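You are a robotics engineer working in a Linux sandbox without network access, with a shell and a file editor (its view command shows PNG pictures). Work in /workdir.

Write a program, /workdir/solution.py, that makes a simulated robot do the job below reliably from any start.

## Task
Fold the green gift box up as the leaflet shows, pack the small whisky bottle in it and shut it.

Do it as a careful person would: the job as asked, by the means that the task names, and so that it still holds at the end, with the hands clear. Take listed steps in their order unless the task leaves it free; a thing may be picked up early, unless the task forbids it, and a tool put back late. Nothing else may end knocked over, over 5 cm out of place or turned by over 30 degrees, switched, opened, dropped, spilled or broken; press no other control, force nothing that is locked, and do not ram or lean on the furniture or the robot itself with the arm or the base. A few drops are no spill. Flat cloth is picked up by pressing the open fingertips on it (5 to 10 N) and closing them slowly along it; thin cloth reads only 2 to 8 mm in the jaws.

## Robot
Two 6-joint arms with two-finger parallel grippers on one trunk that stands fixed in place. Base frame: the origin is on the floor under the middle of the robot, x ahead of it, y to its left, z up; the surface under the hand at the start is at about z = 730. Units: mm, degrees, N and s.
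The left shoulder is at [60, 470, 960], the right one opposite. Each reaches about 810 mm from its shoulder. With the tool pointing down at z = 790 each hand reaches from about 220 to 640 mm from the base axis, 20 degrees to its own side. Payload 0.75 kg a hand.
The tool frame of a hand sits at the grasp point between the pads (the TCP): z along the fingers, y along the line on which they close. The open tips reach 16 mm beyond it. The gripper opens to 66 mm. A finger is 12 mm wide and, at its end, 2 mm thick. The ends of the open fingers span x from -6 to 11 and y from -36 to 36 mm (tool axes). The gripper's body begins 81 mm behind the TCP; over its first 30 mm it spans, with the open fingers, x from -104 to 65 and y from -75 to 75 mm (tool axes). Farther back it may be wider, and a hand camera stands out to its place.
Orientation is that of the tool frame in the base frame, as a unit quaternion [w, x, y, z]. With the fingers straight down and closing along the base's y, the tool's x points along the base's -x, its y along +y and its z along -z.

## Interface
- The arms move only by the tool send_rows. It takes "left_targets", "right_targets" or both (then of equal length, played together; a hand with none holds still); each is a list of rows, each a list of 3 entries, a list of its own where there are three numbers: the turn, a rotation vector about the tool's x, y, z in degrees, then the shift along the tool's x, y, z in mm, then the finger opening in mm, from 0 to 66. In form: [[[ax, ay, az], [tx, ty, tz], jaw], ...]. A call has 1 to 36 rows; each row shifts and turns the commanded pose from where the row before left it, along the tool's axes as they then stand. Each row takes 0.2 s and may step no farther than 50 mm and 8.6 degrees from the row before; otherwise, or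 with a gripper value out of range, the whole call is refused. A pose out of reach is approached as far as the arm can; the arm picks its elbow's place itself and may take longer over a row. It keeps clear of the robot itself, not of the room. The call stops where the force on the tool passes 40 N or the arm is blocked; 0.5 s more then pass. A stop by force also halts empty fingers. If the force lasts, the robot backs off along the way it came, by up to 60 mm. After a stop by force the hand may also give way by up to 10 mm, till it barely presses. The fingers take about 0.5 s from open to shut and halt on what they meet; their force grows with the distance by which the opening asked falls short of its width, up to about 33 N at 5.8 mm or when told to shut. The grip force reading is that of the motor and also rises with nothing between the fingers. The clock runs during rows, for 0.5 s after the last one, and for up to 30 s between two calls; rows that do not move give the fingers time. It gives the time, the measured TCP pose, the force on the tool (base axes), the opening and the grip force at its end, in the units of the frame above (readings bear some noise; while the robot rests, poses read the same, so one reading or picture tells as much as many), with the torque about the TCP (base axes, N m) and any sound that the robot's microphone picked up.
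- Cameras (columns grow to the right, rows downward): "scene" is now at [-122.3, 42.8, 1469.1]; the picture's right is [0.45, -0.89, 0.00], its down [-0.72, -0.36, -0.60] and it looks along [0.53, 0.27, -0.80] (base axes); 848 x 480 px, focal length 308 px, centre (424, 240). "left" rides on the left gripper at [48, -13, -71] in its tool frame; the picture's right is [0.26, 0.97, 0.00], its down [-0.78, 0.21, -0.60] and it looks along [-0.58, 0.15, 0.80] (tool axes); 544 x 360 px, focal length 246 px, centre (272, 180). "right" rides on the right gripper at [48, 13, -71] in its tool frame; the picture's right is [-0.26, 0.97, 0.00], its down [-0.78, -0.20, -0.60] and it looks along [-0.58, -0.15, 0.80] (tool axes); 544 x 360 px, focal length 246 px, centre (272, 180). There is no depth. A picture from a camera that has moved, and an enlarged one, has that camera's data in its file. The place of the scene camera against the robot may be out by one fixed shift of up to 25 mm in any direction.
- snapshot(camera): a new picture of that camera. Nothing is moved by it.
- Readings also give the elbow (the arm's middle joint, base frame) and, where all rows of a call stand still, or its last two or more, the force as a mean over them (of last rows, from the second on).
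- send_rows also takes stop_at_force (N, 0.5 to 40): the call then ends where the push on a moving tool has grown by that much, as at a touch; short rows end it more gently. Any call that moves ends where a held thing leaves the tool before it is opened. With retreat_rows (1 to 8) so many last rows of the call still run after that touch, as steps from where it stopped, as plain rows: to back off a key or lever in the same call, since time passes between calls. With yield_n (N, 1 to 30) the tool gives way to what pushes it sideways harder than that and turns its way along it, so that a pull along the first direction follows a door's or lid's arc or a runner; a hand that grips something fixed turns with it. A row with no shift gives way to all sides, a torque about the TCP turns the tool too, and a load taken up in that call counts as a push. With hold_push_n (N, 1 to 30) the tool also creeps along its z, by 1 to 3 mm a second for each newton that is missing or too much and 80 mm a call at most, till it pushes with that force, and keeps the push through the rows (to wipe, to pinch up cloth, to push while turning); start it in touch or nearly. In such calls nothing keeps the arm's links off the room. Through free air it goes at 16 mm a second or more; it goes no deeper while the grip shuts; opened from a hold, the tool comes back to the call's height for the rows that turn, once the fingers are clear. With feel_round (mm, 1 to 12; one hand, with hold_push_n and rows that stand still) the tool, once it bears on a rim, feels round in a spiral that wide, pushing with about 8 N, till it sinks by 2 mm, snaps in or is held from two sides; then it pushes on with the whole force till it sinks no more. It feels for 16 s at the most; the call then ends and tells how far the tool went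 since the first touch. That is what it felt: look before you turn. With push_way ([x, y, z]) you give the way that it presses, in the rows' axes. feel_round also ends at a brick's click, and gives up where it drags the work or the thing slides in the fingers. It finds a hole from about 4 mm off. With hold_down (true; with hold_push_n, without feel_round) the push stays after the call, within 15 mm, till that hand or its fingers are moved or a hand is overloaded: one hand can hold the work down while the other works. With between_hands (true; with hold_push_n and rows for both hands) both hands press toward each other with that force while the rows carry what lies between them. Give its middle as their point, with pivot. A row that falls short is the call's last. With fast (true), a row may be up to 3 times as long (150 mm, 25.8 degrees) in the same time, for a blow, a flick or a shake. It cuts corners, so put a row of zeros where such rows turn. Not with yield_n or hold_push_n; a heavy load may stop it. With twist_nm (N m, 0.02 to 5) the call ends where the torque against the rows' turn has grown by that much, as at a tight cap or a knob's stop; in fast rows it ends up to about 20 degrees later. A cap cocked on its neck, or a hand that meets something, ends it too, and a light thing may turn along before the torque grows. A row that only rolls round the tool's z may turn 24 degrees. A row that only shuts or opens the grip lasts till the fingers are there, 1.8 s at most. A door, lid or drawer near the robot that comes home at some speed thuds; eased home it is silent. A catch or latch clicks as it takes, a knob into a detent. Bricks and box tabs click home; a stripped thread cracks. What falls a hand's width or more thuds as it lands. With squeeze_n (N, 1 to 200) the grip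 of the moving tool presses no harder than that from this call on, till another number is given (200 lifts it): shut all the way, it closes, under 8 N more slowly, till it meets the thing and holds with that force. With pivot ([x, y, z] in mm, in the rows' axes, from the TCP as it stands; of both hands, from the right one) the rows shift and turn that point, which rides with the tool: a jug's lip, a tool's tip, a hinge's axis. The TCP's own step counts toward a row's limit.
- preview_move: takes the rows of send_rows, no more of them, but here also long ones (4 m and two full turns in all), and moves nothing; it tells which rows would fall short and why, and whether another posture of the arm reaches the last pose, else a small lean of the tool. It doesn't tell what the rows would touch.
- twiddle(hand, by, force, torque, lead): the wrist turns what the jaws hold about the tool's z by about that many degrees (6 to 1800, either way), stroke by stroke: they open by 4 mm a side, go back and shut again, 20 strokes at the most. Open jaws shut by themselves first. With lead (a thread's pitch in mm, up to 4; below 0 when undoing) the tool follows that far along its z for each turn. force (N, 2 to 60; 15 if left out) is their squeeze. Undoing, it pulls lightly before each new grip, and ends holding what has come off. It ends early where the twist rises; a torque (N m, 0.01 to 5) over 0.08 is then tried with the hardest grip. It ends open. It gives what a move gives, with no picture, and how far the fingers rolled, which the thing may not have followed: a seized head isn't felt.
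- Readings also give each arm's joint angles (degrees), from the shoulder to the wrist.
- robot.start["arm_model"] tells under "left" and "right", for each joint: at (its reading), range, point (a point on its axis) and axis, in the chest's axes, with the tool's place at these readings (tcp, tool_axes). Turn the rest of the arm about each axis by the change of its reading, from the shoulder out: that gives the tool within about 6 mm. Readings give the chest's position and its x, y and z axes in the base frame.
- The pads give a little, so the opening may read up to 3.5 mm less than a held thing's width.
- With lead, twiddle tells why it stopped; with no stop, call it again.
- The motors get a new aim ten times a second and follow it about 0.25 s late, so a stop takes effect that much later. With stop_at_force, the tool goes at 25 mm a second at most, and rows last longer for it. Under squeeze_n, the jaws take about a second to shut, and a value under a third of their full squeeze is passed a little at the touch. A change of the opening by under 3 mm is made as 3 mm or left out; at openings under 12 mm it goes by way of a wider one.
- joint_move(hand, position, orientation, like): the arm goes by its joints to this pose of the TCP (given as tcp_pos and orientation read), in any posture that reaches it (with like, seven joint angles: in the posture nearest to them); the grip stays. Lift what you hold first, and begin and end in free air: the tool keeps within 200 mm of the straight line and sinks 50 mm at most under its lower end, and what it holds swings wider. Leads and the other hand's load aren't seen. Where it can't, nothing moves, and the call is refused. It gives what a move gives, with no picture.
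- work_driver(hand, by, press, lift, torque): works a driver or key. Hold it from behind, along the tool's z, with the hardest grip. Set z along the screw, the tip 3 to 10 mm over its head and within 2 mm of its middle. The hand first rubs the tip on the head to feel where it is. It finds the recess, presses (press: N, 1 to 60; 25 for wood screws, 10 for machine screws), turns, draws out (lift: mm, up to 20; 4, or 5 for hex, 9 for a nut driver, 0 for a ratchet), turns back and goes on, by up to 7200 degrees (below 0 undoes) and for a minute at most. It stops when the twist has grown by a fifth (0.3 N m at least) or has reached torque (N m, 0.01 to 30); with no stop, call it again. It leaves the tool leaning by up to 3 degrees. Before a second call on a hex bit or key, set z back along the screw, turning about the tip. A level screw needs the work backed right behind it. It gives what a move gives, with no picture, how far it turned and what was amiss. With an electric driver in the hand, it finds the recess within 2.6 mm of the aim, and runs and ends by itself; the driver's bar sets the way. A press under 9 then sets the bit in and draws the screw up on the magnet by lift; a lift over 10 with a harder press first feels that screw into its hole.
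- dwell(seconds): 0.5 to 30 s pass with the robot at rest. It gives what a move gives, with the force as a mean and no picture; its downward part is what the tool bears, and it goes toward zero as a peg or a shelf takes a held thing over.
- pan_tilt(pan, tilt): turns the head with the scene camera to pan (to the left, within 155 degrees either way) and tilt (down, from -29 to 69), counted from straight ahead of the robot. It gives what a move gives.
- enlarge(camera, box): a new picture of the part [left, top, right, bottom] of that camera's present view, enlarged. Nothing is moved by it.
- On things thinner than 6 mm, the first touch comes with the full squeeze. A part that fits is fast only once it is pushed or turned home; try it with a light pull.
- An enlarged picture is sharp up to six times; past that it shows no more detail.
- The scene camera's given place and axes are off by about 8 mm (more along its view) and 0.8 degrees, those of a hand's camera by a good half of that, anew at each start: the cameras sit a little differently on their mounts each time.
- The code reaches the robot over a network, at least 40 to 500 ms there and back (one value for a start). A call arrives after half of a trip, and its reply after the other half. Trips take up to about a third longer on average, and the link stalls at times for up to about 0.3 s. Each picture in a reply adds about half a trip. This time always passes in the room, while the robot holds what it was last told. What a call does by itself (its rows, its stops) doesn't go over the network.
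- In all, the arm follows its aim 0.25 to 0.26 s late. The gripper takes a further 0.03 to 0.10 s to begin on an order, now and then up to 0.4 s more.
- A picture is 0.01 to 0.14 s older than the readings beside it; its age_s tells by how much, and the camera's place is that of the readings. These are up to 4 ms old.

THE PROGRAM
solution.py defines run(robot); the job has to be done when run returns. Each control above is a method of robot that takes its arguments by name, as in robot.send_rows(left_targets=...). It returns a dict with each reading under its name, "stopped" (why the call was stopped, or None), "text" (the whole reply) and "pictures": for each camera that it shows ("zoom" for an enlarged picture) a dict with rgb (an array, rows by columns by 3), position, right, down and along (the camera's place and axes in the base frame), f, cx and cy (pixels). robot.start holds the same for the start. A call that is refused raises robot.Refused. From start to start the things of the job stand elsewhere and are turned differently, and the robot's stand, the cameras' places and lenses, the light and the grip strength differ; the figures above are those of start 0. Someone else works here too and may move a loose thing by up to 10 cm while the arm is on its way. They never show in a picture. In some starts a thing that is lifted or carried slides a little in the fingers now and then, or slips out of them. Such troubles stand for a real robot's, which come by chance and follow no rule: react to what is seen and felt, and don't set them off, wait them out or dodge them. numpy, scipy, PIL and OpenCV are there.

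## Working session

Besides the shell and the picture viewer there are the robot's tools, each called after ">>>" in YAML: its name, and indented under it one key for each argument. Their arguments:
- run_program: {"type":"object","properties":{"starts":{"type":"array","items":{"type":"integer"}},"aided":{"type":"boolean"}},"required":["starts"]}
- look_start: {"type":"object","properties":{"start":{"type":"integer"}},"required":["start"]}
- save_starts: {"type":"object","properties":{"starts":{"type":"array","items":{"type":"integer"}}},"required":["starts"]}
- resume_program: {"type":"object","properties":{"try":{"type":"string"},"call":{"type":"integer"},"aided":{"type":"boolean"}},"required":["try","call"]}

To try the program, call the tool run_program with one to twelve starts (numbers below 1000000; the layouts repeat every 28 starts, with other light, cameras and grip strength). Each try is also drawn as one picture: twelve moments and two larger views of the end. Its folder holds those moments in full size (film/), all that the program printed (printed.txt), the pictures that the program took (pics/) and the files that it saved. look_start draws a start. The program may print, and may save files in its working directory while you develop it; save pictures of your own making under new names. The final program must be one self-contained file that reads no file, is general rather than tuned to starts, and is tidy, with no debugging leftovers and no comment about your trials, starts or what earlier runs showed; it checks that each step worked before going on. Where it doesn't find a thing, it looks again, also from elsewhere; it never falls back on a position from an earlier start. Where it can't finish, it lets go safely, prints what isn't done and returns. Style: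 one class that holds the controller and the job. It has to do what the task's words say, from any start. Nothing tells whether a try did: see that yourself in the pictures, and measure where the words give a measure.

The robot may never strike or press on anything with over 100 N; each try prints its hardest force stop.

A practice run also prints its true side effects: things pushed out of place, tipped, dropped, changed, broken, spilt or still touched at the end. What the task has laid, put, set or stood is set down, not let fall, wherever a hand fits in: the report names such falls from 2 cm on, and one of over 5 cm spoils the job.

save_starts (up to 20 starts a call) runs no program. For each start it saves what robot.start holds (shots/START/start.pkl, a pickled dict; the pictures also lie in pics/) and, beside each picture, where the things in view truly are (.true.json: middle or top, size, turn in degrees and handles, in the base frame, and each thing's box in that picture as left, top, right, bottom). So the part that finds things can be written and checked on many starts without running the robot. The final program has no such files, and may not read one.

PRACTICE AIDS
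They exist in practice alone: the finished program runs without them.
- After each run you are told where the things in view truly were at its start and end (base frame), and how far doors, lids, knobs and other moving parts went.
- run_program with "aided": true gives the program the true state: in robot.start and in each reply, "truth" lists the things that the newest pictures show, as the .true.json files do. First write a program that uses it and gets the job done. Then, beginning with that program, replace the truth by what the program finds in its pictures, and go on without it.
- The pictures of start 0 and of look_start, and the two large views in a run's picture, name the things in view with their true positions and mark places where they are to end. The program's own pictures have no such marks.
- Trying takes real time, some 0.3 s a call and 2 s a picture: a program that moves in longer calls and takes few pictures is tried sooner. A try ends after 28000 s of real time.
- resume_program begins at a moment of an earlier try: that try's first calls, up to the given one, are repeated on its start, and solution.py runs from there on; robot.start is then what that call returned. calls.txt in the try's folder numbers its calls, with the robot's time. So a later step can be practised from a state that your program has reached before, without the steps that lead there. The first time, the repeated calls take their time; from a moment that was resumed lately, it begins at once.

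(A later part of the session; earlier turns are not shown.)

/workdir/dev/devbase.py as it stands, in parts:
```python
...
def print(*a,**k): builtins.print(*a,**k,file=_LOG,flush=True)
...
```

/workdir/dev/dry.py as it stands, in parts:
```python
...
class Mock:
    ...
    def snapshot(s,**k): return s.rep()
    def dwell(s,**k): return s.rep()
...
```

```bash
cd /workdir && sed -n 900,1200p solution.py
```

```text
    def drag(self, grips, shift, spin=0.):
        """Slides the blank under the fingertips of one hand, or turns it too under those of both."""
        for hand, grip in grips.items():
            self.hold(hand, *self.local(grip)[:2], DRAG[hand], jaw=12., force=10.)
        self.check_still()
        middle, paths = self.at(0, 42, 0), {}
        parts = np.linspace(0, 1, int(max(np.linalg.norm(shift) / 10, abs(spin) / 5)) + 4)
        for hand in grips:
            position, axes = self.arm[hand].goal
            points = np.array([middle + f * shift + turn([0, 0, f * spin]) @ (position - middle) for f in parts])
            paths[hand] = [(point, axes, 12., 4 * way - 9 * UP)
                           for point, way in zip(points, unit(np.gradient(points, axis=0)))]
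            paths[hand] += [paths[hand][-1], (points[-1], axes, 12., -9 * UP)]
        self.play(paths)
        self.box = np.r_[(middle + shift + turn([0, 0, spin]) @ (self.at(0, 0, 0) - middle))[:2], self.box[2] + spin]
        for hand in grips:
            self.withdraw(hand, (0, 0, 40))

    def place_blank(self):
        """One stroke toward the work place: the blank is first slid to where both hands reach it, then turned."""
        def fits(hand, point):
            ends = point, middle + shift + turn([0, 0, spin]) @ (point - middle)
            return (cv2.pointPolygonTest(OUTLINE, self.local(point)[:2].tolist(), True) > 16
                    and all(self.roomy(hand, end, DRAG[hand]) for end in ends))

        middle, spin = self.at(0, 42, 0), wrap(-90 - self.box[2])
        shift = np.r_[self.place[0] + 42, max(self.place[1], -55) if abs(spin) > 12 else self.place[1], TABLE] - middle
        spin /= max(np.ceil(abs(spin) / 72), 1)
        spoke = np.outer(range(20, 140, 5), turn([0, 0, -spin / 2])[:, 1])          # the outermost grips slip least
        grips = {hand: point for hand, side in SIDE.items() for point in middle - side * spoke if fits(hand, point)}
        if np.linalg.norm(shift) < 45 and abs(spin) > 3 and len(grips) == 2:
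            self.drag(grips, shift, spin)
        else:
            hand, grip = HANDS[int(middle[1] < 0)], middle + [np.clip(330 - middle[0], 0, 80), 0, 0]
            parts = [f for f in np.linspace(1, .1, 10) if self.roomy(hand, grip + f * shift, DRAG[hand])]
            self.drag({hand: grip}, max(parts, default=1) * shift)

    def slide_box(self):
        """Slides the box by its upright front wall to the work place, and sets it square to the robot."""
        hand = min(HANDS, key=lambda hand: (hand not in self.latched and self.crease[f"{hand} outer"] > 25,
                                            SIDE[hand] * (self.box[1] - EASY_PLACE[1])))  # not past a raised side flap
        self.pinch_front(hand)
        self.locate()
        grip, axes = self.local(self.arm[hand].goal[0]), turn([0, 0, -90 - self.box[2]]) @ self.arm[hand].goal[1]
        self.box = np.r_[self.place, -90]
        self.play({hand: self.route(hand, dict(position=self.arm[hand].goal[0] + 6 * UP, speed=3.),
                                    dict(position=self.at(*grip) + 6 * UP, axes=axes, speed=8., spin=3.),
                                    dict(position=self.at(*grip), speed=3.))}, free=False)
        self.release(hand, (SIDE[hand] * 10, 0, 40), (SIDE[hand] * 30, 0, 40))

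    def square_up(self, within=14.):
        """Brings the box to the work place, unless it stands there."""
        step = self.place_blank if self.crease["front"] < 60 else self.slide_box
        self.ensure("placing the box", lambda _: step(), self.locate, tries=9, done=lambda: (
            np.linalg.norm(self.box[:2] - self.place) < within and abs(wrap(self.box[2] + 90)) < 2 + within / 3.5))

    # ---------------------------------------------------------------- bottle

    def grasp(self, low, high):
        """Shuts the left hand on the bottle."""
        self.set_jaw("left", 0.)
        self.check_grasp(low, high)

    def check_grasp(self, low, high):
        if not low < self.now["left_grip_width"] < high:
            raise Failed("the bottle is not in the hand")

    def lay_bottle(self):
        """Moves the standing bottle into the open by its cap, takes it anew and lowers it over its bottom edge."""
        hand, heading = "left", -115.
        cap, axes = self.bottle[:3] + 49 * UP, lean(0, wrap(self.bottle[3] - heading, 180.) + heading)
        self.approach(hand, cap + 65 * UP, axes, 66., cap)
        self.grasp(18, 28)
        foot, ahead = np.array([405, self.place[1] / 2 + 238, TABLE]), lean(90, heading)[:, 2]
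        self.play({hand: self.route(hand, dict(position=cap + 7 * UP, speed=3.),
                                    dict(position=foot + 122 * UP, axes=lean(0, heading), speed=15.),
                                    dict(position=foot + 115 * UP, speed=3.))}, carrying=True)
        self.check_grasp(18, 28)
        self.set_jaw(hand, 50.)

        def lowered(angle, jaw):
            axes = lean(50 - angle, heading)
            cap = foot + 13 * ahead + turn(cross(UP, ahead) * angle) @ (123 * UP - 13 * ahead)
            return cap + 6 * axes[:, 2], axes, jaw, np.zeros(3)

        self.go(hand, *lowered(0, 50.)[:3])
        self.settle(hand, within=1.5)
        self.grasp(18, 28)
        self.play({hand: [lowered(angle, 0.) for angle in np.r_[0:88:4, 88, 90, 90]]}, free=False, carrying=True)
        self.set_jaw(hand, 44.)
        self.go(hand, self.arm[hand].goal[0] + 30 * ahead + 90 * UP, free=False, speed=12.)

    def check_bottle_still(self):
        """Fails unless the scene camera or the left hand's sees the bottle where it was last found."""
        fits = [fit_bottle([view], self.bottle) for view in self.look_at_bottle(self.bottle)]
        if not any(match > BOTTLE_SEEN / 3 and np.linalg.norm((pose - self.bottle)[:2]) < 15 for match, pose in fits):
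            raise Failed("the bottle has been moved")

    def take_bottle(self, least_tilt=0):
        """Takes the lying bottle across its width, with the hand leaning as far as its reach needs."""
        hand, facing = "left", wrap(self.bottle[3] + 90, 180.) - 90
        middle = self.bottle[:3] + 14 * lean(-self.bottle[4], self.bottle[3])[:, 2]
        leans = [turn([0, min(34 - tilt, 0), 0]) @ lean(tilt, facing) for tilt in range(least_tilt, 41, 5)]
        axes = next((axes for axes in leans if self.roomy(hand, middle + 80 * UP, axes)), leans[-1])
        grip = middle + 10 * axes[:, 2]
        self.approach(hand, grip + 90 * UP, axes, 66., grip + 36 * UP)
        self.check_bottle_still()
        self.go(hand, grip, speed=6., free=False)
        self.grasp(52, 61)

    def carry_bottle(self, heading, *points, lift=12.):
        """Lifts the bottle in the hand, turns it along `heading` and carries its middle through these points."""
        hand, spin = "left", wrap(heading - self.bottle[3], 180.)
        (grip, axes), rot = self.arm[hand].goal, turn(spin * UP)
        legs = [dict(position=point + rot @ (grip - self.bottle[:3]), axes=rot @ axes, speed=15.) for point in points]
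        self.play({hand: self.route(hand, dict(position=grip + lift * UP, speed=4.), *legs)}, carrying=True)
        self.check_grasp(52, 61)
        self.bottle = np.r_[points[-1], self.bottle[3] + spin, self.bottle[4]]

    def check_seat(self):
        """Finds the bottle in the fingers, where it may have slid or tipped: by the hand's camera, then the scene's."""
        match, pose = fit_bottle([self.look("left")], self.bottle, loose=True)
        if match > BOTTLE_SEEN:
            self.bottle[2] += np.clip(pose[2] - self.bottle[2], -20, 3)
            self.bottle[4] = pose[4]
        match, pose = fit_bottle([self.seen], self.bottle)
        if match > BOTTLE_SEEN:
            self.bottle[:3] += self.way(np.clip((pose - self.bottle)[:3] @ self.way(1, 0, 0), -20, 20), 0, 0)
        if abs(self.bottle[4] - 90) > 25:
            raise Failed("the bottle has tipped in the fingers")

    def set_down(self, middle):
        """Lowers the bottle in the hand till its middle is at this point, and lets go."""
        hand = "left"
        end = self.arm[hand].goal[0] + middle - self.bottle[:3]
        self.play({hand: self.route(hand, dict(position=[*end[:2], self.arm[hand].goal[0][2]], speed=4.),
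                                    dict(position=end + 7 * UP, speed=7.),
                                    dict(position=end - UP, speed=3.))}, carrying=True)
        self.set_jaw(hand, 66.)
        self.bottle = np.r_[middle, self.bottle[3], 90]
        self.go(hand, end + 60 * UP, speed=10., free=False)

    def way_in(self):
        """Points that the bottle passes from the siding up to where it can cross the box's left wall."""
        return np.array([self.siding + 12 * UP, self.at(-170, 10, 30), self.at(-165, -8, 76)])

    def carry_back(self):
        """Carries the bottle from over the box to the siding, with room for an end that hangs low."""
        self.carry_bottle(-90, *self.way_in()[::-1] + 24 * UP, lift=TABLE + 100 - self.bottle[2])

    def lay_by(self):
        """Lays the bottle on the siding, a place beside the work, unless it lies there."""
        def step(_):
            if not self.bottle[4]:
                return self.lay_bottle()
            self.take_bottle(20 if self.latched else 0)         # leaning, the hand is clear of the raised lid
            if self.bottle[4] == 90:
                self.carry_bottle(-90, self.siding + 12 * UP)
            else:
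                self.carry_back()
            self.set_down(self.siding)

        self.ensure("laying the bottle by", step, self.find_bottle,
                    lambda: self.bottle[4] == 90 and np.linalg.norm(self.bottle[:3] - self.siding) < 20, tries=7)

    def carry_in(self, *points):
        """Carries the bottle toward the box and looks at both; if something is amiss, it is laid by again."""
        self.carry_bottle(self.box[2], *points)
        try:
            self.check_held()
            self.check_seat()
        except Failed:
            self.carry_back()
            self.set_down(self.siding)
            raise

    def bottle_inside(self, x=14, y=27):
        """Whether the bottle lies flat and no farther than this from the middle of the box."""
        return self.bottle[4] == 90 and (np.abs(self.local(self.bottle[:3])[:2]) < [x, y]).all()

    def pack_bottle(self):
        """Lays the bottle in the middle of the box, which leaves room at both ends for the lid's wings."""
        if self.bottle_inside():
            self.take_bottle()
            self.carry_bottle(self.box[2], self.at(0, -2, 28))
        else:
            self.lay_by()
            self.square_up()
            self.take_bottle()
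            self.carry_in(*self.way_in()[1:])
            self.carry_in(self.at(0, -8, 80 + abs(self.bottle[4] - 90)))
        self.set_down(self.at(0, -2, 15 + CARD))
        self.laid = True
        self.withdraw("left", (-30, -10, 50))

    # ---------------------------------------------------------------- front and back walls

    def pry(self, hand, x, jaw):
        """Works a fingertip in under the flat front wall, and leaves it at x.

        Friction lifts the edge a little and the crease keeps it so; the pad, rubbed along it, then wedges under."""
        def place(y, z, push=0., down=0., tilt=4., along=32., speed=3., rub=0.):
            axes = self.aimed(tilt, 90, -90)
            return dict(position=self.lower_pad(self.at(x + along, y - 92.4, level + z), axes, jaw), axes=axes,
                        push=self.way(-rub, push, -down), speed=speed)

        level = 0.
        above = place(-5, 90)
        self.approach(hand, above["position"], above["axes"], jaw, place(-5, 8)["position"])
        self.go(hand, **place(-5, 0, 0, 3))
        level = self.miss(hand)[2] + .3                         # where the finger has felt the table
        touch = [place(-5, 1.5), place(-5, 0, 0, 2), place(0, 0, 1.5, 2, speed=1.5), place(0, 0, 2.2, 2),
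                 place(0, 0, 3, 2)]
        self.play({hand: self.route(hand, *touch)})
        low = self.pose(hand)[0][2]
        for z in range(1, 10):
            if self.pose(hand)[0][2] < low + 1.3:
                self.go(hand, **place(0, z, 3))
        rub = [place(f, f, 3, 1.5, min(4 + 26 * f, 15), 32 * (1 - f), rub=1.5) for f in np.linspace(0, 1, 17)]
        self.play({hand: self.route(hand, *touch, *rub)})
        if self.miss(hand) @ self.way(0, 1, 0) > 8:
            raise Failed("the finger has slid over the front wall")

    def fold_front(self, peak):
        """Lifts the front wall and bends it well past upright, since the crease springs back by about half."""
        def place(angle, off=0.):
            tilt, jaw = np.interp(angle, [20, 55], [15, 28]), np.interp(angle, [75, 115], [64, 28])
            axes = self.aimed(tilt, 90, -90)
            lap = np.interp(angle, [5, 70], [3, 7.4]) * turn([-max(angle, 90 - tilt), 0, 0])[:, 1]
            point = self.spot("front", x, -92.4, off, {"front": angle}) + self.way(*lap)
            push = [0, np.interp(angle, [20, 70], [3, 0]), 0] + angle / 55 * turn([-angle, 0, 0])[:, 2]
            return self.lower_pad(point, axes, jaw), axes, jaw, self.way(*push) * (not off)

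        hand, x, begin = "right", 26., max(self.crease["front"], 6)
        self.hold("left", -16, 28, self.aimed(45, 0), jaw=34.)
        self.check_held()
        if begin < 12:
            self.pry(hand, x, 64.)
        else:
            start, axes, jaw, _ = place(begin, .1)
            self.approach(hand, start + self.way(0, -8, 90), axes, jaw, start + self.way(0, -8, 0))
        self.play({hand: [place(angle) for angle in np.r_[begin:60:3, max(begin, 60):peak:5, peak]]})
        self.bear(hand, -UP)
        self.play({hand: [place(angle, .1) for angle in np.linspace(peak, 75, 10)]}, free=False)
        self.crease.update({"front": 90, "left front ear": -37, "right front ear": -37})
        self.withdraw(hand, (0, -12, 15), (0, 0, 80))
        self.withdraw("left", (-15, 0, 40), (-15, 0, 40))

    def lift_back(self):
        """Lifts the lid by a wing, close to the back wall, until that wall stays half up."""
        hand, jaw = "right", 34.
        axes = self.aimed(52, 170, 90)
        down = self.pinch_front("left")
        self.go("left", down + 45 * UP, speed=6., free=False)
        start, under = (self.lower_pad(self.at(x, 110, 3), axes, jaw) for x in (114, 72))
        self.approach(hand, start + self.way(30, 0, 100), axes, jaw, start + 10 * UP, start)
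        self.go(hand, under, speed=5., free=False)
        self.go("left", down, speed=6., free=False)
        self.set_jaw("left", 60.)
        self.go("left", down + self.way(0, 6, 4), turn(self.way(-4, 0, 0)) @ self.arm["left"].goal[1], free=False)
        self.press("left", [*(down + self.way(0, 6, 0))[:2], TABLE + 8], 17.)
        path = []
        for angle in range(15, 96, 5):
            axes = self.aimed(55, np.interp(angle, [10, 95], [170, 188]), 100 - angle)
            point = self.spot("back", 72, 108, np.interp(angle, [15, 80], [8, 0]), {"back": angle})
            path.append((point + axes[:, 1] * jaw / 2, axes, jaw, self.way(-1, 0, 0)))
        self.play({hand: path}, free=False)
        self.play({hand: path[-2:3:-2]}, free=False)
        self.crease["back"] = 42
        self.withdraw(hand, (35, 0, 14), (40, 0, 60))
        self.withdraw("left", (-15, 0, 40), (-15, 0, 40))

    def bend_back(self, peak):
        """Pushes the back wall over to `peak` with the shut fingers."""
        def place(angle, off=0.):
            tilt, heading, x, y, out = (np.interp(angle, [45, 90, 115, 140, 160], values) for values in (
                (56, 48, 42, 36, 30), (186, 208, 208, 207, 205), (72, 56, 46, 40, 35),
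                (104, 107, 104, 89, 87), (12, 3, 2, 3, 3)))
            push = self.way(*turn([angle, 0, 0])[:, 2]) * np.interp(angle, [60, 120, 160], [0, 2, 8]) * (not off)
            return self.spot("back", x, y, out + off, {"back": angle}), self.aimed(tilt, heading), 0., push

        hand, begin = "right", self.crease["back"]
        self.hold("left", -147, 0, self.aimed(45, 0), jaw=66., watch=True)
        self.check_held()
        start, axes = place(begin, 10)[:2]
        self.approach(hand, start + self.way(75, 10, 90), axes, 0., start + self.way(45, 5, 16), start)
        self.play({hand: [place(angle) for angle in np.linspace(begin, peak, int(peak - begin) // 5)]}, free=False)
        self.bear(hand, self.way(*turn([peak, 0, 0])[:, 2]))
        self.play({hand: [place(angle, 1) for angle in np.linspace(peak, 75, 12)]}, free=False)
        self.crease.update({"back": 90, "left back ear": -15, "right back ear": -15})
        self.withdraw(hand, (35, 20, 25), (40, 0, 60))
        self.withdraw("left", (0, 0, 40))

    # ---------------------------------------------------------------- ears and side walls

    def fold_flap(self, hand, crease, outward, inward, axes, sweep, gap, force=0., speed=7.):
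        """Sweeps a flap round its crease with one finger and pinches it toward its panel till `gap` is left.

        `sweep` lists that finger's places along `outward` (the flat flap) and `inward` (the way it folds)."""
        def place(out, ahead, jaw=None):
```

```bash
cd /workdir && sed -n 1200,1500p solution.py; head -60 runs/072_start75/calls.txt | cut -c1-200; ls runs/072_start75/pics | head -60
```

```text
        def place(out, ahead, jaw=None):
            jaw = jaw or max(ahead + 9, 14.)
            return dict(position=crease + out * outward + (ahead - jaw / 2) * inward, jaw=jaw)

        start = place(*sweep[0])["position"]
        self.approach(hand, start - 70 * axes[:, 2] + 50 * UP, axes, 14., start - 35 * axes[:, 2] + 10 * UP, start)
        legs = [dict(place(out, ahead), speed=speed, push=force * (ahead > 0) * unit(out * inward - ahead * outward))
                for out, ahead in sweep[1:]]
        for part in legs[:-2], legs[-2:-1], legs[-1:]:
            self.play({hand: self.route(hand, *part)}, free=False)
            self.check_followed(hand, "the flap has jammed on the finger")
        out, ahead = sweep[-1]
        pinching = [place(out, ahead + f * (gap - .8 - ahead), (ahead + 9) * (1 - f) + f * gap)
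                    for f in (.25, .5, .75, 1, 1, 1)]
        easing = [dict(place(out, ahead), speed=4.), dict(place(22, ahead), speed=8.)]
        self.play({hand: self.route(hand, *pinching)}, free=False)
        self.play({hand: self.route(hand, *easing)}, free=False)

    def fold_ears(self, hand, holder, gap):
        """Folds in the ears on one side. The finger follows each ear's end, which would else jam on it."""
        side = SIDE[hand]
        sweep = [(16, -45), (17, -38), (24, -31), (33, -18), (36, -5), (33, 8), (28, 19), (17, 29), (0, 33), (-20, 32)]
        self.hold(holder, -147 * side, 0, self.aimed(28, 90 - 90 * side), jaw=66., watch=True)
        for wall, end in ("front", -1), ("back", 1):
            if self.crease[f"{hand} {wall} ear"] < SQUARE[0]:
                self.check_held()
                crease = self.spot(wall, side * 78.4, end * 67.2, 0, self.crease) - self.way(0, end * CARD / 2, 0)
                self.fold_flap(hand, crease, self.way(side, 0, 0), self.way(0, -end, 0), self.aimed(54, 90 + 90 * side),
                               sweep, gap)
                self.crease[f"{hand} {wall} ear"] = 87
                self.withdraw(hand, (side * 28, 0, 50), (side * 10, 0, 20))
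        self.withdraw(holder, (-side * 10, 0, 40))

    def roll_side(self, hand, holder):
        """Raises a side flap with one finger and rolls it in over the ears, while the other backs the outer wall."""
        def place(x, z, tilt=0., jaw=0., push=0.):
            """Path entry with the inner finger's tip at (x, z); coming upright, the hand leans off the lid."""
            axes = turn(self.way(0, side * tilt, 0)) @ self.aimed(np.interp(tilt, [6, 21, 45], [30, 17, 3]), 90)
            across = self.way(side * np.cos(np.radians(tilt)), 0, -np.sin(np.radians(tilt)))
            return self.at(side * x, -5, z) + across * jaw / 2, axes, jaw, push * UP

        def raising(angle):
            flap, back = (np.array([np.cos(a), np.sin(a)]) for a in np.radians([angle, max(angle, 61)]))
            edge = [80.8, .8] + 87.8 * flap
            return place(*edge - np.interp(angle, [17, 60], [24, 16]) * back + back[::-1] * [3, -3], 48)

        side, outer = SIDE[hand], self.crease[f"{hand} outer"]
        self.square_up()
        down = self.pinch_front(holder)
        if self.crease[f"{hand} top"] + self.crease[f"{hand} inner"] < 45 or outer < 25:
            lift = 44 if outer < 25 else 0
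            self.go(holder, down + lift * UP, speed=6., free=False)
            begin = max(outer - 15, 17)
            under, axes = raising(begin)[:2]
            self.approach(hand, under + self.way(side * 65, 0, 100), axes, 0., under + self.way(side * 16, 0, 3))
            self.go(hand, under, speed=6., free=False)
            path = [raising(angle) for angle in np.arange(begin, 91, 6)]
            path += [place(75, 73, 48, 14), place(66, 69, 48, 26)]
        else:                                                   # the flap is curled already and has sprung back
            start, axes, jaw, _ = place(88, 64, 45, 50)
            self.approach(hand, start + self.way(side * 45, 0, 80), axes, jaw, start)
            path = [place(78, 65, 45, 47), place(67, 65, 45, 42)]
        self.go(holder, down, push=-3 * UP, speed=6.)
        self.play({hand: path + [place(*entry) for entry in (
            (57, 62, 45, 37), (54, 58, 39, 38), (52, 54, 33, 38), (50, 49.5, 27, 37), (49, 45, 21, 36, -1),
            (49, 40.5, 16, 35, -2), (49.5, 36, 12, 34, -2), (50.5, 32, 9, 33, -3), (51, 28, 6, 33, -3),
            (52, 23, 3, 32, -3), (54, 19, 0, 31, -2), (56, 17, 0, 29, -1), (58, 16, 0, 27, -1), (59, 16, 0, 26, -1))]})
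        self.crease.update({f"{hand} {name}": 90 for name in ("outer", "top", "inner")})
        clicks = self.clicks
        for squeeze in 10, 14, 18, 14:                          # pinch the double wall, then push its tab into the slot
            self.go(hand, place(61, 18, 0, 24)[0], jaw=24., free=False)
            self.play({hand: [place(x, 18) for x in (74, 76, 78, 78, 78)]}, free=False)
            self.play({hand: [place(78, z, 0, 0, -push * squeeze) for z, push in (
                (18, 0), (18, 0), (17, .3), (15, .6), (13, .8), (11, 1), (9, 1), (9, 1))]}, squeeze_n=squeeze)
            self.play({hand: [place(78, 9)] * 3 + [place(61, 12, 0, 24)] * 3}, free=False, squeeze_n=200)
            if self.clicks > clicks:
                self.latched.add(hand)
                break
        self.withdraw(hand, (0, -23, 40), (side * 50, -10, 30))
        self.release(holder, (-side * 10, 0, 40), (-side * 30, 0, 40))

    # ---------------------------------------------------------------- lid

    def on_lid(self, x, along, out, angle):
        """Point `along` mm from the lid's crease and `out` mm off its outer face."""
        return self.spot("lid", x, 93 + along, out, {"back": self.crease["back"], "lid": angle})

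    def fold_wing(self, hand, holder, gap):
        """Folds a wing in while the other hand holds the lid upright and presses the box on the table through it."""
        side, upright = SIDE[hand], 90 - self.crease["back"]
        grip, axes = self.on_lid(side * 28, 86, -CARD / 2, self.crease["lid"]), self.aimed(35, 90 - side * 90)
        self.pinch(holder, grip, axes, (-side * 55, 0, 78), watch=True)
        self.go(holder, self.on_lid(side * 28, 86, -CARD / 2, upright), push=-12 * UP, speed=5.)
        self.crease["lid"] = upright
        self.check_held()
        sweep = [(26, -12), (26, -1), (26, 7), (23, 15), (18, 21), (11, 26), (3, 27), (-5, 26), (-14, 21)]
        self.fold_flap(hand, self.on_lid(side * 72.6, 58, -CARD / 2, upright), self.way(side, 0, 0), self.way(0, -1, 0),
                       self.aimed(62, 90 + 90 * side), sweep, gap, force=1.5, speed=4.)
        self.crease[f"{hand} wing"] = 87
        self.withdraw(hand, (side * 25, 0, 8), (side * 40, 0, 30))
        self.go(holder, push=-UP)
        self.release(holder, (-side * 20, 0, 30), (-side * 40, 0, 45))

    def fold_tuck(self, peak, back):
        """Takes the tuck flap by its edge, bends it forward to `peak` and the lid back, out of the bottle's way."""
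        def place(lid, tuck, force=0.):
            point = self.spot("tuck", 28, 218, -CARD / 2, {"back": self.crease["back"], "lid": lid, "tuck": tuck})
            axes = turn(self.way(lid + tuck, 0, 0)) @ self.aimed(np.interp(lid + tuck, [0, 28], [27, 5]), 180)
            return point, axes, 0., force * unit(self.at(28, 51, 20) - point)

        hand, begin = "right", (self.crease["lid"], self.crease["tuck"], 0)
        self.pinch("left", self.at(-78.4, -8, 26), self.aimed(48, 90), (-30, -50, 75), (0, -20, 35), watch=True)
        self.check_held()
        grip, axes = place(*begin)[:2]
        self.pinch(hand, grip, axes, self.local(grip - 60 * axes[:, 2]) - self.local(grip))
        stages = [(begin[0] + 4, 22, 1), (-15, 60, 2.5), (-45, peak - 10, 3.5), (back, peak, 3.5)]
        stages = [begin] + [stage for stage in stages if stage[1] > begin[1] + 8]
        entries = [entry for a, b in zip(stages, stages[1:]) for entry in np.linspace(a, b, 7)[1:]]
        self.play({hand: [place(*entry) for entry in entries]}, free=False)
        rest = .47 * back, .54 * peak, 0
        self.play({hand: [place(*entry) for entry in np.linspace(stages[-1], rest, 9)[1:]]}, free=False)
        self.crease.update(lid=rest[0], tuck=rest[1])
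        self.release(hand, (3, -10, 22), (20, -25, 30))
        self.release("left", (0, -20, 35), (-40, -30, 40))

    def shut_lid(self):
        """Swings the lid down under one finger while the other steers the tuck flap in behind the front wall."""
        def swinging(lid, off=0.):
            """Path entry with the rear finger behind the lid's top; it rubs downward, so that the box stays put."""
            axes = self.aimed(np.interp(lid, [-15, 45], [28, 12]), 180)
            below = np.interp(lid, [-25, 30, 54], [10, 19, 21.3])
            tip = self.on_lid(0, 99.3, 1 + off, lid) - below * self.way(*turn([max(lid, 0), 0, 0]) @ UP)
            return tip + self.way(0, -32, 0), axes, 64., self.way(0, -1, -1) * max(lid, 0) / 80

        def steering(lid, tuck, force=0., off=0.):
            """Path entry with one fingertip on the lid and the other on the tuck flap."""
            angles = {"back": self.crease["back"], "lid": lid, "tuck": tuck}
            upper, lower = self.on_lid(0, 78, 1, lid), self.spot("tuck", 0, 213 + 1.2 * off, 1.5 + off, angles)
            across = self.local(upper) - self.local(lower)
            tilt = np.degrees(np.arctan2(across[2], across[1]))
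            axes = turn(self.way(tilt, 0, 0)) @ self.aimed(np.interp(tilt, [-10, 20], [12, 0]), 180)
            push = self.way(*fold(angles)["tuck"][0][:, 2]) * force - np.interp(lid, [57, 70], [1, 3]) * UP
            return (upper + lower) / 2, axes, np.linalg.norm(across) - 1.5, push

        hand, rest = "right", self.crease["tuck"]
        start, axes, jaw, _ = swinging(self.crease["lid"], 8)
        self.approach(hand, start - 80 * axes[:, 2], axes, jaw, start, watch=True)
        self.play({hand: [swinging(lid) for lid in np.linspace(self.crease["lid"], 54, 16)]}, free=False)
        self.check_followed(hand, "the lid does not come down")
        self.crease["lid"] = 52
        self.check_held()
        backstop = lean(34, max(wrap(self.box[2]) - 21, -113), 180)
        self.hold("left", -10, 63, backstop, jaw=0., force=10., height=0.)
        self.check_held()
        self.crease["lid"] = 22                             # where it springs back to, unless it is shut
        entries = np.r_[np.linspace((58, rest, 0, 14), (59, rest, 0, 2), 5),
                        np.linspace((59, rest, 0, 0), (62, 112, 1.5, 0), 12)]
        path = self.line(hand, *steering(*entries[0]), speed=4., spin=3.)
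        self.play({hand: path + [steering(*entry) for entry in entries]}, free=False)
        self.check_followed(hand, "the tuck flap does not fold")
        path = [steering(lid, np.interp(lid, [68, 78], [112, 104]), 1.5) for lid in range(63, 79, 2)]
        self.play({hand: path}, free=False)
        self.check_followed(hand, "the tuck flap does not go in")
        self.bear(hand, -UP, within=3.)
        _, axes, jaw, push = self.line(hand, push=self.arm[hand].push)[-1]
        tilt, path = np.degrees(np.arccos(-axes[2, 2])), []
        for f, lid in zip(np.r_[np.linspace(.1, 1, 10), 1, 1, 1, 1], np.r_[np.linspace(77, 83, 10), 86, 89, 91, 92]):
            across = turn([tilt * (1 - f), 0, 0])           # the front finger rolls off as the rear one presses home
            position = self.on_lid(0, 78 + 8 * f, 1, lid) - self.way(*across[:, 1]) * (jaw + 10 * f) / 2
            path.append((position, turn(self.way(tilt * (1 - f), 0, 0)) @ self.aimed(0, 180), jaw + 10 * f,
                         push * max(1 - 2 * f, 0) + min(2 * f, 1) * (push[2] - (lid - 77) / 5) * UP))
        self.play({hand: path}, free=False)
        self.bear(hand, -UP, within=1.)
        self.crease.update(lid=90, tuck=90)
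        self.withdraw(hand, (0, -8, 35), (0, -20, 40))
        self.withdraw("left", (-12, 15, 25), (-30, 10, 50))

    # ---------------------------------------------------------------- the job

    def ensure(self, what, step, look, done, tries=4):
        """Repeats a step, which is told the number of the attempt, until a look afterwards shows it done."""
        for attempt in range(tries):
            if done():
                break
            try:
                step(attempt)
            except (Failed, self.robot.Refused) as trouble:
                print(f"{what}: {trouble}")
                self.let_go()
            look()
        if not done():
            raise Failed(f"{what} did not come right")

    def bring(self, wanted, step, also=(), tries=4):
        """Repeats a step until the creases in `wanted` rest within their ranges; those in `also` are measured too."""
        def in_place(attempt):
            self.square_up()
            step(attempt)

        ranges = {name: SWEEP[name.split()[-1]] for name in (*wanted, *also)}
        self.ensure(" and ".join(wanted), in_place, lambda: self.locate(ranges, HANDS),
                    lambda: all(low <= self.crease[name] <= high for name, (low, high) in wanted.items()), tries)

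    def prepare(self):
        """Measures the robot, lays the bottle by and slides the blank to where both hands can work on it."""
        self.call("pan_tilt", pan=-5, tilt=55)
        self.stand_aside(*HANDS)
        self.locate()
        self.calibrate(190)
        self.find_bottle()
        self.place = work_spot(self.overview, self.bottle)
        self.siding = np.array([550, max(self.place[1] + 228, 150), TABLE + 15])
        self.lay_by()
        self.stand_aside("left")
        self.locate()
        self.square_up(7.)
        self.stand_aside(*HANDS)
        self.locate()
        self.calibrate(110)

    def raise_walls(self):
        self.bring({"front": SQUARE}, lambda n: self.fold_front(min(165 + 2 * n, 170)),
                   ["left front ear", "right front ear"], tries=7)
        self.bring({"back": (28, 110)}, lambda _: self.lift_back(), ["lid", "front"])
        self.bring({"back": (90, 106)}, lambda n: self.bend_back(171 + 2 * n),
                   ["lid", "front", "left back ear", "right back ear"])

    def fold_all_ears(self):
        self.place = np.array([EASY_PLACE[0], self.place[1]])
        for hand, holder in HANDS[::-1], HANDS:
            self.bring({f"{hand} {wall} ear": SQUARE for wall in ("front", "back")},
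                       lambda n: self.fold_ears(hand, holder, 10. - 2 * n), ["front", "back"])

    def roll_sides(self):
        for hand, holder in HANDS[::-1], HANDS:
            names = [f"{hand} {name}" for name in ("outer", "top", "inner")]
            self.ensure(f"the {hand} side wall", lambda _: self.roll_side(hand, holder),
                        lambda: self.locate({name: SWEEP[name.split()[-1]] for name in names}, HANDS),
                        lambda: hand in self.latched and self.crease[names[0]] > 78)
            self.crease.update(dict.fromkeys(names + [f"{hand} front ear", f"{hand} back ear", "front", "back"], 90))

    def fold_lid_flaps(self):
        self.place[1] = min(EASY_PLACE[1], EASY_PLACE[1] + self.place[1] / 4)
        self.locate({"lid": SWEEP["lid"]}, HANDS)
        for hand, holder in HANDS[::-1], HANDS:
            self.bring({f"{hand} wing": (84, 104)}, lambda n: self.fold_wing(hand, holder, 4.5 - n), ["lid"])
        self.bring({"lid": (-55, -22), "tuck": (42, 80)}, lambda n: self.fold_tuck(106 + 4 * n, -70))

    def pack(self):
        def look():
            self.locate()
            match, self.bottle = fit_bottle([self.seen], np.r_[self.at(0, 0, 15 + CARD), self.bottle[3], 90])
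            if match < BOTTLE_SEEN or not self.bottle_inside(8, 12):
                self.find_bottle()
                self.withdraw("left", (0, 0, 10))

        def packed():
            """A bottle that has slipped into the box is laid anew, unless the fingers do not fit in beside it."""
            return self.bottle_inside() and (self.laid or not self.bottle_inside(y=12))

        self.find_bottle()
        self.ensure("packing the bottle", lambda _: self.pack_bottle(), look, packed, tries=6)

    def shut(self):
        def step(_):
            self.square_up()
            self.shut_lid()

        def look():
            self.locate({name: SWEEP[name] for name in ("lid", "tuck")}, HANDS)
            inside = np.array([self.at(x, y, 25) for x, y in product(range(-80, 81, 4), range(-60, 61, 4))])
            cap_shows = sample(self.seen.red, project(self.seen, inside)).sum() > 8
            if cap_shows and self.crease["lid"] > 70:           # then the lid cannot be that far down
                self.crease.update(lid=22, tuck=55)
                self.locate({"lid": (-60, 60), "tuck": SWEEP["tuck"]}, HANDS)

        self.place[1] = max(self.place[1], 0)
        self.ensure("shutting the lid", step, look, lambda: self.crease["lid"] > 82, tries=6)

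    def run(self):
        steps = {"make room": self.prepare, "raise the front and back walls": self.raise_walls,
                 "fold the ears in": self.fold_all_ears, "roll the side walls in": self.roll_sides,
                 "fold the wings and the tuck flap": self.fold_lid_flaps,
                 "pack the bottle": self.pack, "shut the lid": self.shut}
        try:
            for name in list(steps):
                steps[name]()
                del steps[name]
            print("The box is folded, packed and shut.")
        except Exception as trouble:
            print(f"Stopped: {trouble}. Not done: {', '.join(steps)}.")
            self.let_go()


def run(robot):
    GiftBoxJob(robot).run()
1 1.4 s pan_tilt
2 4.9 s send_rows
3 5.2 s snapshot
4 6.1 s enlarge
5 11.3 s send_rows
6 11.6 s snapshot
7 16.1 s send_rows
8 16.4 s snapshot
9 24.7 s send_rows
10 26.9 s send_rows
11 27.2 s snapshot
12 32.3 s send_rows
13 32.6 s snapshot
14 38.2 s send_rows
15 38.5 s snapshot
16 44.0 s send_rows
17 48.1 s send_rows
18 48.4 s snapshot
19 52.8 s send_rows
20 53.1 s snapshot
21 60.0 s send_rows
22 60.3 s snapshot
23 64.8 s send_rows
24 65.1 s snapshot
25 71.4 s send_rows
26 71.7 s snapshot
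27 77.0 s send_rows
28 77.3 s enlarge
29 78.6 s snapshot
30 79.0 s snapshot
31 82.1 s send_rows
32 82.4 s enlarge
33 83.0 s snapshot
34 87.5 s send_rows
35 88.5 s send_rows
36 90.5 s send_rows
37 95.0 s send_rows
38 96.6 s send_rows
39 99.2 s send_rows
40 100.8 s send_rows
41 102.7 s send_rows
42 105.9 s send_rows
43 109.1 s send_rows
44 109.4 s snapshot
45 111.7 s send_rows
46 112.0 s enlarge
47 112.5 s snapshot
48 114.9 s send_rows
49 115.2 s enlarge
50 115.8 s snapshot
51 119.4 s send_rows
52 121.0 s send_rows
53 123.3 s send_rows
54 124.9 s send_rows
55 127.5 s send_rows
56 128.5 s send_rows
57 129.5 s send_rows
58 131.2 s send_rows
59 137.0 s send_rows
60 138.8 s send_rows
000_left.json
000_left.png
000_right.json
000_right.png
000_scene.json
000_scene.png
003_scene.json
003_scene.png
004_zoom.json
004_zoom.png
007_left.json
007_left.png
009_left.json
009_left.png
014_left.json
014_left.png
017_left.json
017_left.png
020_left.json
020_left.png
024_right.json
024_right.png
027_right.json
027_right.png
030_right.json
030_right.png
032_right.json
032_right.png
036_right.json
036_right.png
039_zoom.json
039_zoom.png
040_scene.json
040_scene.png
041_scene.json
041_scene.png
043_zoom.json
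043_zoom.png
044_left.json
044_left.png
059_scene.json
059_scene.png
061_zoom.json
061_zoom.png
062_left.json
062_left.png
064_zoom.json
064_zoom.png
066_left.json
066_left.png
081_scene.json
081_scene.png
083_zoom.json
083_zoom.png
084_left.json
084_left.png
088_zoom.json
088_zoom.png
089_left.json
089_left.png
```

```bash
cd /workdir && cat dev/mont.py; P=runs/072_start75/pics; python3 dev/mont.py 2 640 $P/043_zoom.png $P/044_left.png $P/061_zoom.png $P/062_left.png $P/064_zoom.png $P/066_left.png; ls runs/072_start75/film
```

```text
import sys
from PIL import Image, ImageDraw
def mont(files,out='/tmp/m.png',cols=2,w=848):
    ims=[Image.open(f).convert('RGB') for f in files]
    h=max(int(im.height*w/im.width) for im in ims)
    rows=(len(ims)+cols-1)//cols
    W=Image.new('RGB',(w*cols,h*rows))
    for i,im in enumerate(ims):
        im=im.resize((w,int(im.height*w/im.width)),Image.LANCZOS); ImageDraw.Draw(im).text((4,4),files[i].split('/')[-1],fill=(255,255,0))
        W.paste(im,((i%cols)*w,(i//cols)*h))
    W.save(out)
if __name__=='__main__':
    mont(sys.argv[3:],cols=int(sys.argv[1]),w=int(sys.argv[2]))
00_0s.png
01_38s.png
02_79s.png
03_115s.png
04_159s.png
05_251s.png
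06_362s.png
07_565s.png
08_662s.png
09_780s.png
10_967s.png
11_1116s.png
```

View /tmp/m.png

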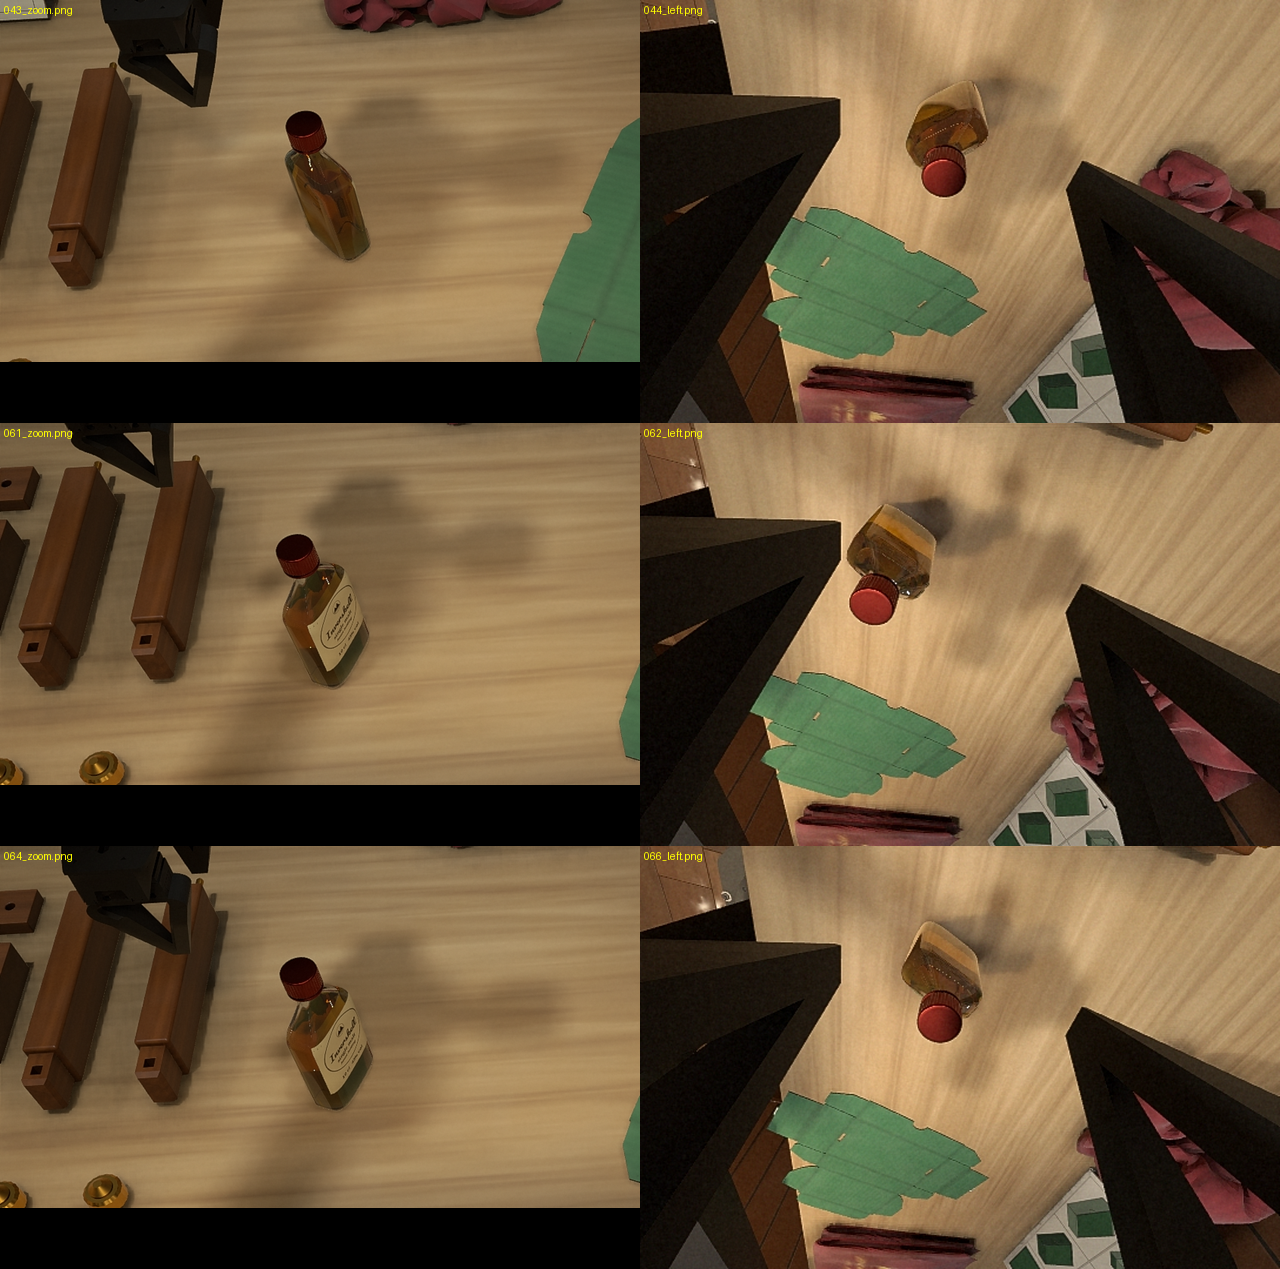

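```bash
cd /workdir && cat > solution.py <<'EOF'
def run(robot):
    print(robot.start["text"][:900])
    r = robot.snapshot(camera="left")
    print(r["left_grip_width"], [ (t.get("name"), t) for t in r.get("truth", []) if "whisky" in str(t.get("name"))])
    r = robot.enlarge(camera="scene", box=[200, 150, 400, 263])
    r = robot.dwell(seconds=1)
    print(r["left_grip_width"], r["left_gripper_force"])
EOF
```

```text
(no output)
```

>>> resume_program:
  try: "072_start75"
  call: 40
  aided: true

```text
start 75: the program crashed; ended at 101 s after 1 calls; force stops 0; side effects: gift bottle is still touched; picture: runs/073_start75/film.png
truly, at the start (base frame, mm): green gift box middle [386.0, -105.0, 731.0], turned 157.0 degrees; small whisky bottle middle [426.0, 165.0, 796.0], turned 41.0 degrees; green gift box inside top [385.0, -109.0, 732.0], turned 157.0 degrees; green gift box left lid wing middle [409.0, -273.0, 731.0], turned to 0.0 degrees (shut 90.0, open 0.0); green gift box left back ear middle [450.0, -210.0, 731.0], turned to 0.0 degrees (shut 90.0, open 0.0); green gift box back wall middle [358.0, -171.0, 731.0], turned to -0.0 degrees (shut 90.0, open 0.0); green gift box lid middle [330.0, -236.0, 731.0], turned to -0.0 degrees (shut 90.0, open 0.0); green gift box left outer wall middle [480.0, -146.0, 731.0], turned to -0.0 degrees (shut 90.0, open 0.0); green gift box tuck flap middle [303.0, -299.0, 731.0], turned to -0.0 degrees (shut 90.0, open 0.0); green gift box left wall top middle [501.0, -155.0, 731.0], turned to -0.0 degrees (shut 90.0, open 0.0); green gift box left inner wall middle [522.0, -164.0, 731.0], turned to 0.0 degrees (shut 90.0, open 0.0); green gift box right lid wing middle [248.0, -204.0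, 731.0], turned to 0.0 degrees (shut 90.0, open 0.0); green gift box right back ear middle [267.0, -130.0, 731.0], turned to 0.0 degrees (shut 90.0, open 0.0); green gift box left front ear middle [506.0, -80.0, 731.0], turned to -0.0 degrees (shut 90.0, open 0.0); green gift box front wall middle [415.0, -39.0, 731.0], turned to 0.0 degrees (shut 90.0, open 0.0); green gift box right outer wall middle [293.0, -65.0, 731.0], turned to -0.0 degrees (shut 90.0, open 0.0)
truly, at the end (base frame, mm): green gift box middle [386.0, -105.0, 731.0], turned 157.0 degrees; small whisky bottle middle [403.0, 222.0, 796.0], turned -22.0 degrees; green gift box inside top [385.0, -109.0, 732.0], turned 157.0 degrees; end post middle [496.0, 355.0, 753.0], turned 90.0 degrees; brass finial middle [313.0, 380.0, 743.0], turned 90.0 degrees; end post middle [496.0, 435.0, 753.0], turned 90.0 degrees; brass finial middle [313.0, 450.0, 743.0], turned 90.0 degrees; green gift box right front ear middle [322.0, -1.0, 731.0], turned to -0.0 degrees (shut 90.0, open 0.0); green gift box front wall middle [415.0, -39.0, 731.0], turned to 0.0 degrees (shut 90.0, open 0.0); green gift box tuck flap middle [303.0, -299.0, 731.0], turned to -0.0 degrees (shut 90.0, open 0.0); folded red t-shirt middle [452.0, -514.0, 759.0], turned -89.0 degrees; green gift box left lid wing middle [409.0, -273.0, 731.0], turned to 0.0 degrees (shut 90.0, open 0.0); green gift box lid middle [330.0, -236.0, 731.0], turned to -0.0 degrees (shut 90.0, open 0.0); folded red t-shirt middle [469.0, -509.0, 739.0], turned -91.0 degrees; green gift box right wall top middle [271.0, -56.0, 731.0], turned to -0.0 degrees (shut 90.0, open 0.0); green gift box right outer wall middle [293.0, -65.0, 731.0], turned to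 -0.0 degrees (shut 90.0, open 0.0)
truly, parts that move: green gift box left lid wing turns from 90 (shut) to 0 (open) degrees: 0 at the start, 0 to 0 on the way, 0 at the end; green gift box left back ear turns from 90 (shut) to 0 (open) degrees: 0 at the start, 0 to 0 on the way, 0 at the end; green gift box back wall turns from 90 (shut) to 0 (open) degrees: -0 at the start, -0 to -0 on the way, -0 at the end; green gift box lid turns from 90 (shut) to 0 (open) degrees: -0 at the start, -0 to -0 on the way, -0 at the end; green gift box left outer wall turns from 90 (shut) to 0 (open) degrees: -0 at the start, -0 to -0 on the way, -0 at the end; green gift box tuck flap turns from 90 (shut) to 0 (open) degrees: -0 at the start, -0 to -0 on the way, -0 at the end; green gift box left wall top turns from 90 (shut) to 0 (open) degrees: -0 at the start, -0 to -0 on the way, -0 at the end; green gift box left inner wall turns from 90 (shut) to 0 (open) degrees: 0 at the start, 0 to 0 on the way, 0 at the end
time: 100.8
left_tcp_pos: [414.2, 245.0, 860.7]
left_orientation: [0.232, 0.753, 0.504, -0.353]
left_force: [-2.5, 0.7, 0.8]
left_mean force: [-3.29, 0.91, 1.28]
left_torque: [0.05, 0.01, -0.1]
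left_grip_width: 0.0
left_gripper_force: 11.4
left_joint angles: [11.5, 29.7, 0.0, 102.7, 52.5, 71.3, -129.7]
left_elbow: [255.9, 430.1, 1191.1]
right_tcp_pos: [327.1, -390.8, 1036.9]
right_orientation: [0.041, -0.261, 0.964, 0.011]
right_force: [3.7, 2.3, 2.0]
right_mean force: [4.16, 2.09, 1.4]
right_torque: [-0.04, -0.07, -0.07]
right_grip_width: 65.9
right_gripper_force: 0.0
right_joint angles: [15.7, -18.1, 0.0, 113.4, 1.2, 79.9, -14.8]
right_elbow: [24.8, -480.1, 1264.0]
left joints allow a turn about the tool's z of: [40.0, -300.0]
chest position: [0.0, -0.1, 959.9]
chest axes: [[1.0, 0.0, 0.0], [0.0, 1.0, 0.0], [0.0, 0.0, 1.0]]
head pan, tilt: [-5.0, 54.9]
Traceback (most recent call last):
  File "solution.py", line 4, in run
    print(r["left_grip_width"], [ (t.get("name"), t) for t in r.get("truth", []) if "whisky" in str(t.get("name"))])
          ~^^^^^^^^^^^^^^^^^^^
KeyError: 'left_grip_width'
```

```bash
cd /workdir && cat > solution.py <<'EOF'
def run(robot):
    s = robot.start
    print({k: s[k] for k in ("left_tcp_pos", "left_orientation", "left_grip_width", "stopped")}, [l for l in s["text"].splitlines() if "heard" in l])
    r = robot.snapshot(camera="left")
    print([t for t in r.get("truth", []) if "whisky" in str(t)])
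EOF
```

```text
(no output)
```

>>> resume_program:
  try: "072_start75"
  call: 36
  aided: true

```text
start 75: the program ran to its end; ended at 91 s after 1 calls; force stops 0; side effects: gift bottle is still touched; picture: runs/074_start75/film.png
truly, at the start (base frame, mm): green gift box middle [386.0, -105.0, 731.0], turned 157.0 degrees; small whisky bottle middle [426.0, 165.0, 796.0], turned 41.0 degrees; green gift box inside top [385.0, -109.0, 732.0], turned 157.0 degrees; green gift box left lid wing middle [409.0, -273.0, 731.0], turned to 0.0 degrees (shut 90.0, open 0.0); green gift box left back ear middle [450.0, -210.0, 731.0], turned to 0.0 degrees (shut 90.0, open 0.0); green gift box back wall middle [358.0, -171.0, 731.0], turned to -0.0 degrees (shut 90.0, open 0.0); green gift box lid middle [330.0, -236.0, 731.0], turned to -0.0 degrees (shut 90.0, open 0.0); green gift box left outer wall middle [480.0, -146.0, 731.0], turned to -0.0 degrees (shut 90.0, open 0.0); green gift box tuck flap middle [303.0, -299.0, 731.0], turned to -0.0 degrees (shut 90.0, open 0.0); green gift box left wall top middle [501.0, -155.0, 731.0], turned to -0.0 degrees (shut 90.0, open 0.0); green gift box left inner wall middle [522.0, -164.0, 731.0], turned to 0.0 degrees (shut 90.0, open 0.0); green gift box right lid wing middle [248.0, -204.0, 731.0], turned to 0.0 degrees (shut 90.0, open 0.0); green gift box right back ear middle [267.0, -130.0, 731.0], turned to 0.0 degrees (shut 90.0, open 0.0); green gift box left front ear middle [506.0, -80.0, 731.0], turned to -0.0 degrees (shut 90.0, open 0.0); green gift box front wall middle [415.0, -39.0, 731.0], turned to 0.0 degrees (shut 90.0, open 0.0); green gift box right outer wall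 middle [293.0, -65.0, 731.0], turned to -0.0 degrees (shut 90.0, open 0.0)
truly, at the end (base frame, mm): green gift box middle [386.0, -105.0, 731.0], turned 157.0 degrees; small whisky bottle middle [426.0, 164.0, 796.0], turned 41.0 degrees; green gift box inside top [385.0, -109.0, 732.0], turned 157.0 degrees; end post middle [496.0, 355.0, 753.0], turned 90.0 degrees; green gift box right front ear middle [322.0, -1.0, 731.0], turned to -0.0 degrees (shut 90.0, open 0.0); green gift box front wall middle [415.0, -39.0, 731.0], turned to 0.0 degrees (shut 90.0, open 0.0); brass finial middle [313.0, 380.0, 743.0], turned 90.0 degrees; green gift box left front ear middle [506.0, -80.0, 731.0], turned to -0.0 degrees (shut 90.0, open 0.0); green gift box right outer wall middle [293.0, -65.0, 731.0], turned to -0.0 degrees (shut 90.0, open 0.0); green gift box right wall top middle [271.0, -56.0, 731.0], turned to -0.0 degrees (shut 90.0, open 0.0); end post middle [496.0, 435.0, 753.0], turned 90.0 degrees; green gift box right inner wall middle [250.0, -47.0, 731.0], turned to -0.0 degrees (shut 90.0, open 0.0); green gift box tuck flap middle [303.0, -299.0, 731.0], turned to -0.0 degrees (shut 90.0, open 0.0); brass finial middle [313.0, 450.0, 743.0], turned 90.0 degrees; folded red t-shirt middle [452.0, -514.0, 759.0], turned -89.0 degrees; green gift box left lid wing middle [409.0, -273.0, 731.0], turned to 0.0 degrees (shut 90.0, open 0.0)
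truly, parts that move: green gift box left lid wing turns from 90 (shut) to 0 (open) degrees: 0 at the start, 0 to 0 on the way, 0 at the end; green gift box left back ear turns from 90 (shut) to 0 (open) degrees: 0 at the start, 0 to 0 on the way, 0 at the end; green gift box back wall turns from 90 (shut) to 0 (open) degrees: -0 at the start, -0 to -0 on the way, -0 at the end; green gift box lid turns from 90 (shut) to 0 (open) degrees: -0 at the start, -0 to -0 on the way, -0 at the end; green gift box left outer wall turns from 90 (shut) to 0 (open) degrees: -0 at the start, -0 to -0 on the way, -0 at the end; green gift box tuck flap turns from 90 (shut) to 0 (open) degrees: -0 at the start, -0 to -0 on the way, -0 at the end; green gift box left wall top turns from 90 (shut) to 0 (open) degrees: -0 at the start, -0 to -0 on the way, -0 at the end; green gift box left inner wall turns from 90 (shut) to 0 (open) degrees: 0 at the start, 0 to 0 on the way, 0 at the end
{'left_tcp_pos': [423.8, 160.8, 862.9], 'left_orientation': [0.008, 0.388, 0.921, -0.012], 'left_grip_width': 23.9, 'stopped': None} []
[{'name': 'small whisky bottle', 'centre': [426.0, 164.0, 796.0], 'size': [58.0, 29.0, 132.0], 'yaw': 41.0, 'tilt': 1, 'foot_top_z': [730.0, 863.0]}]
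```

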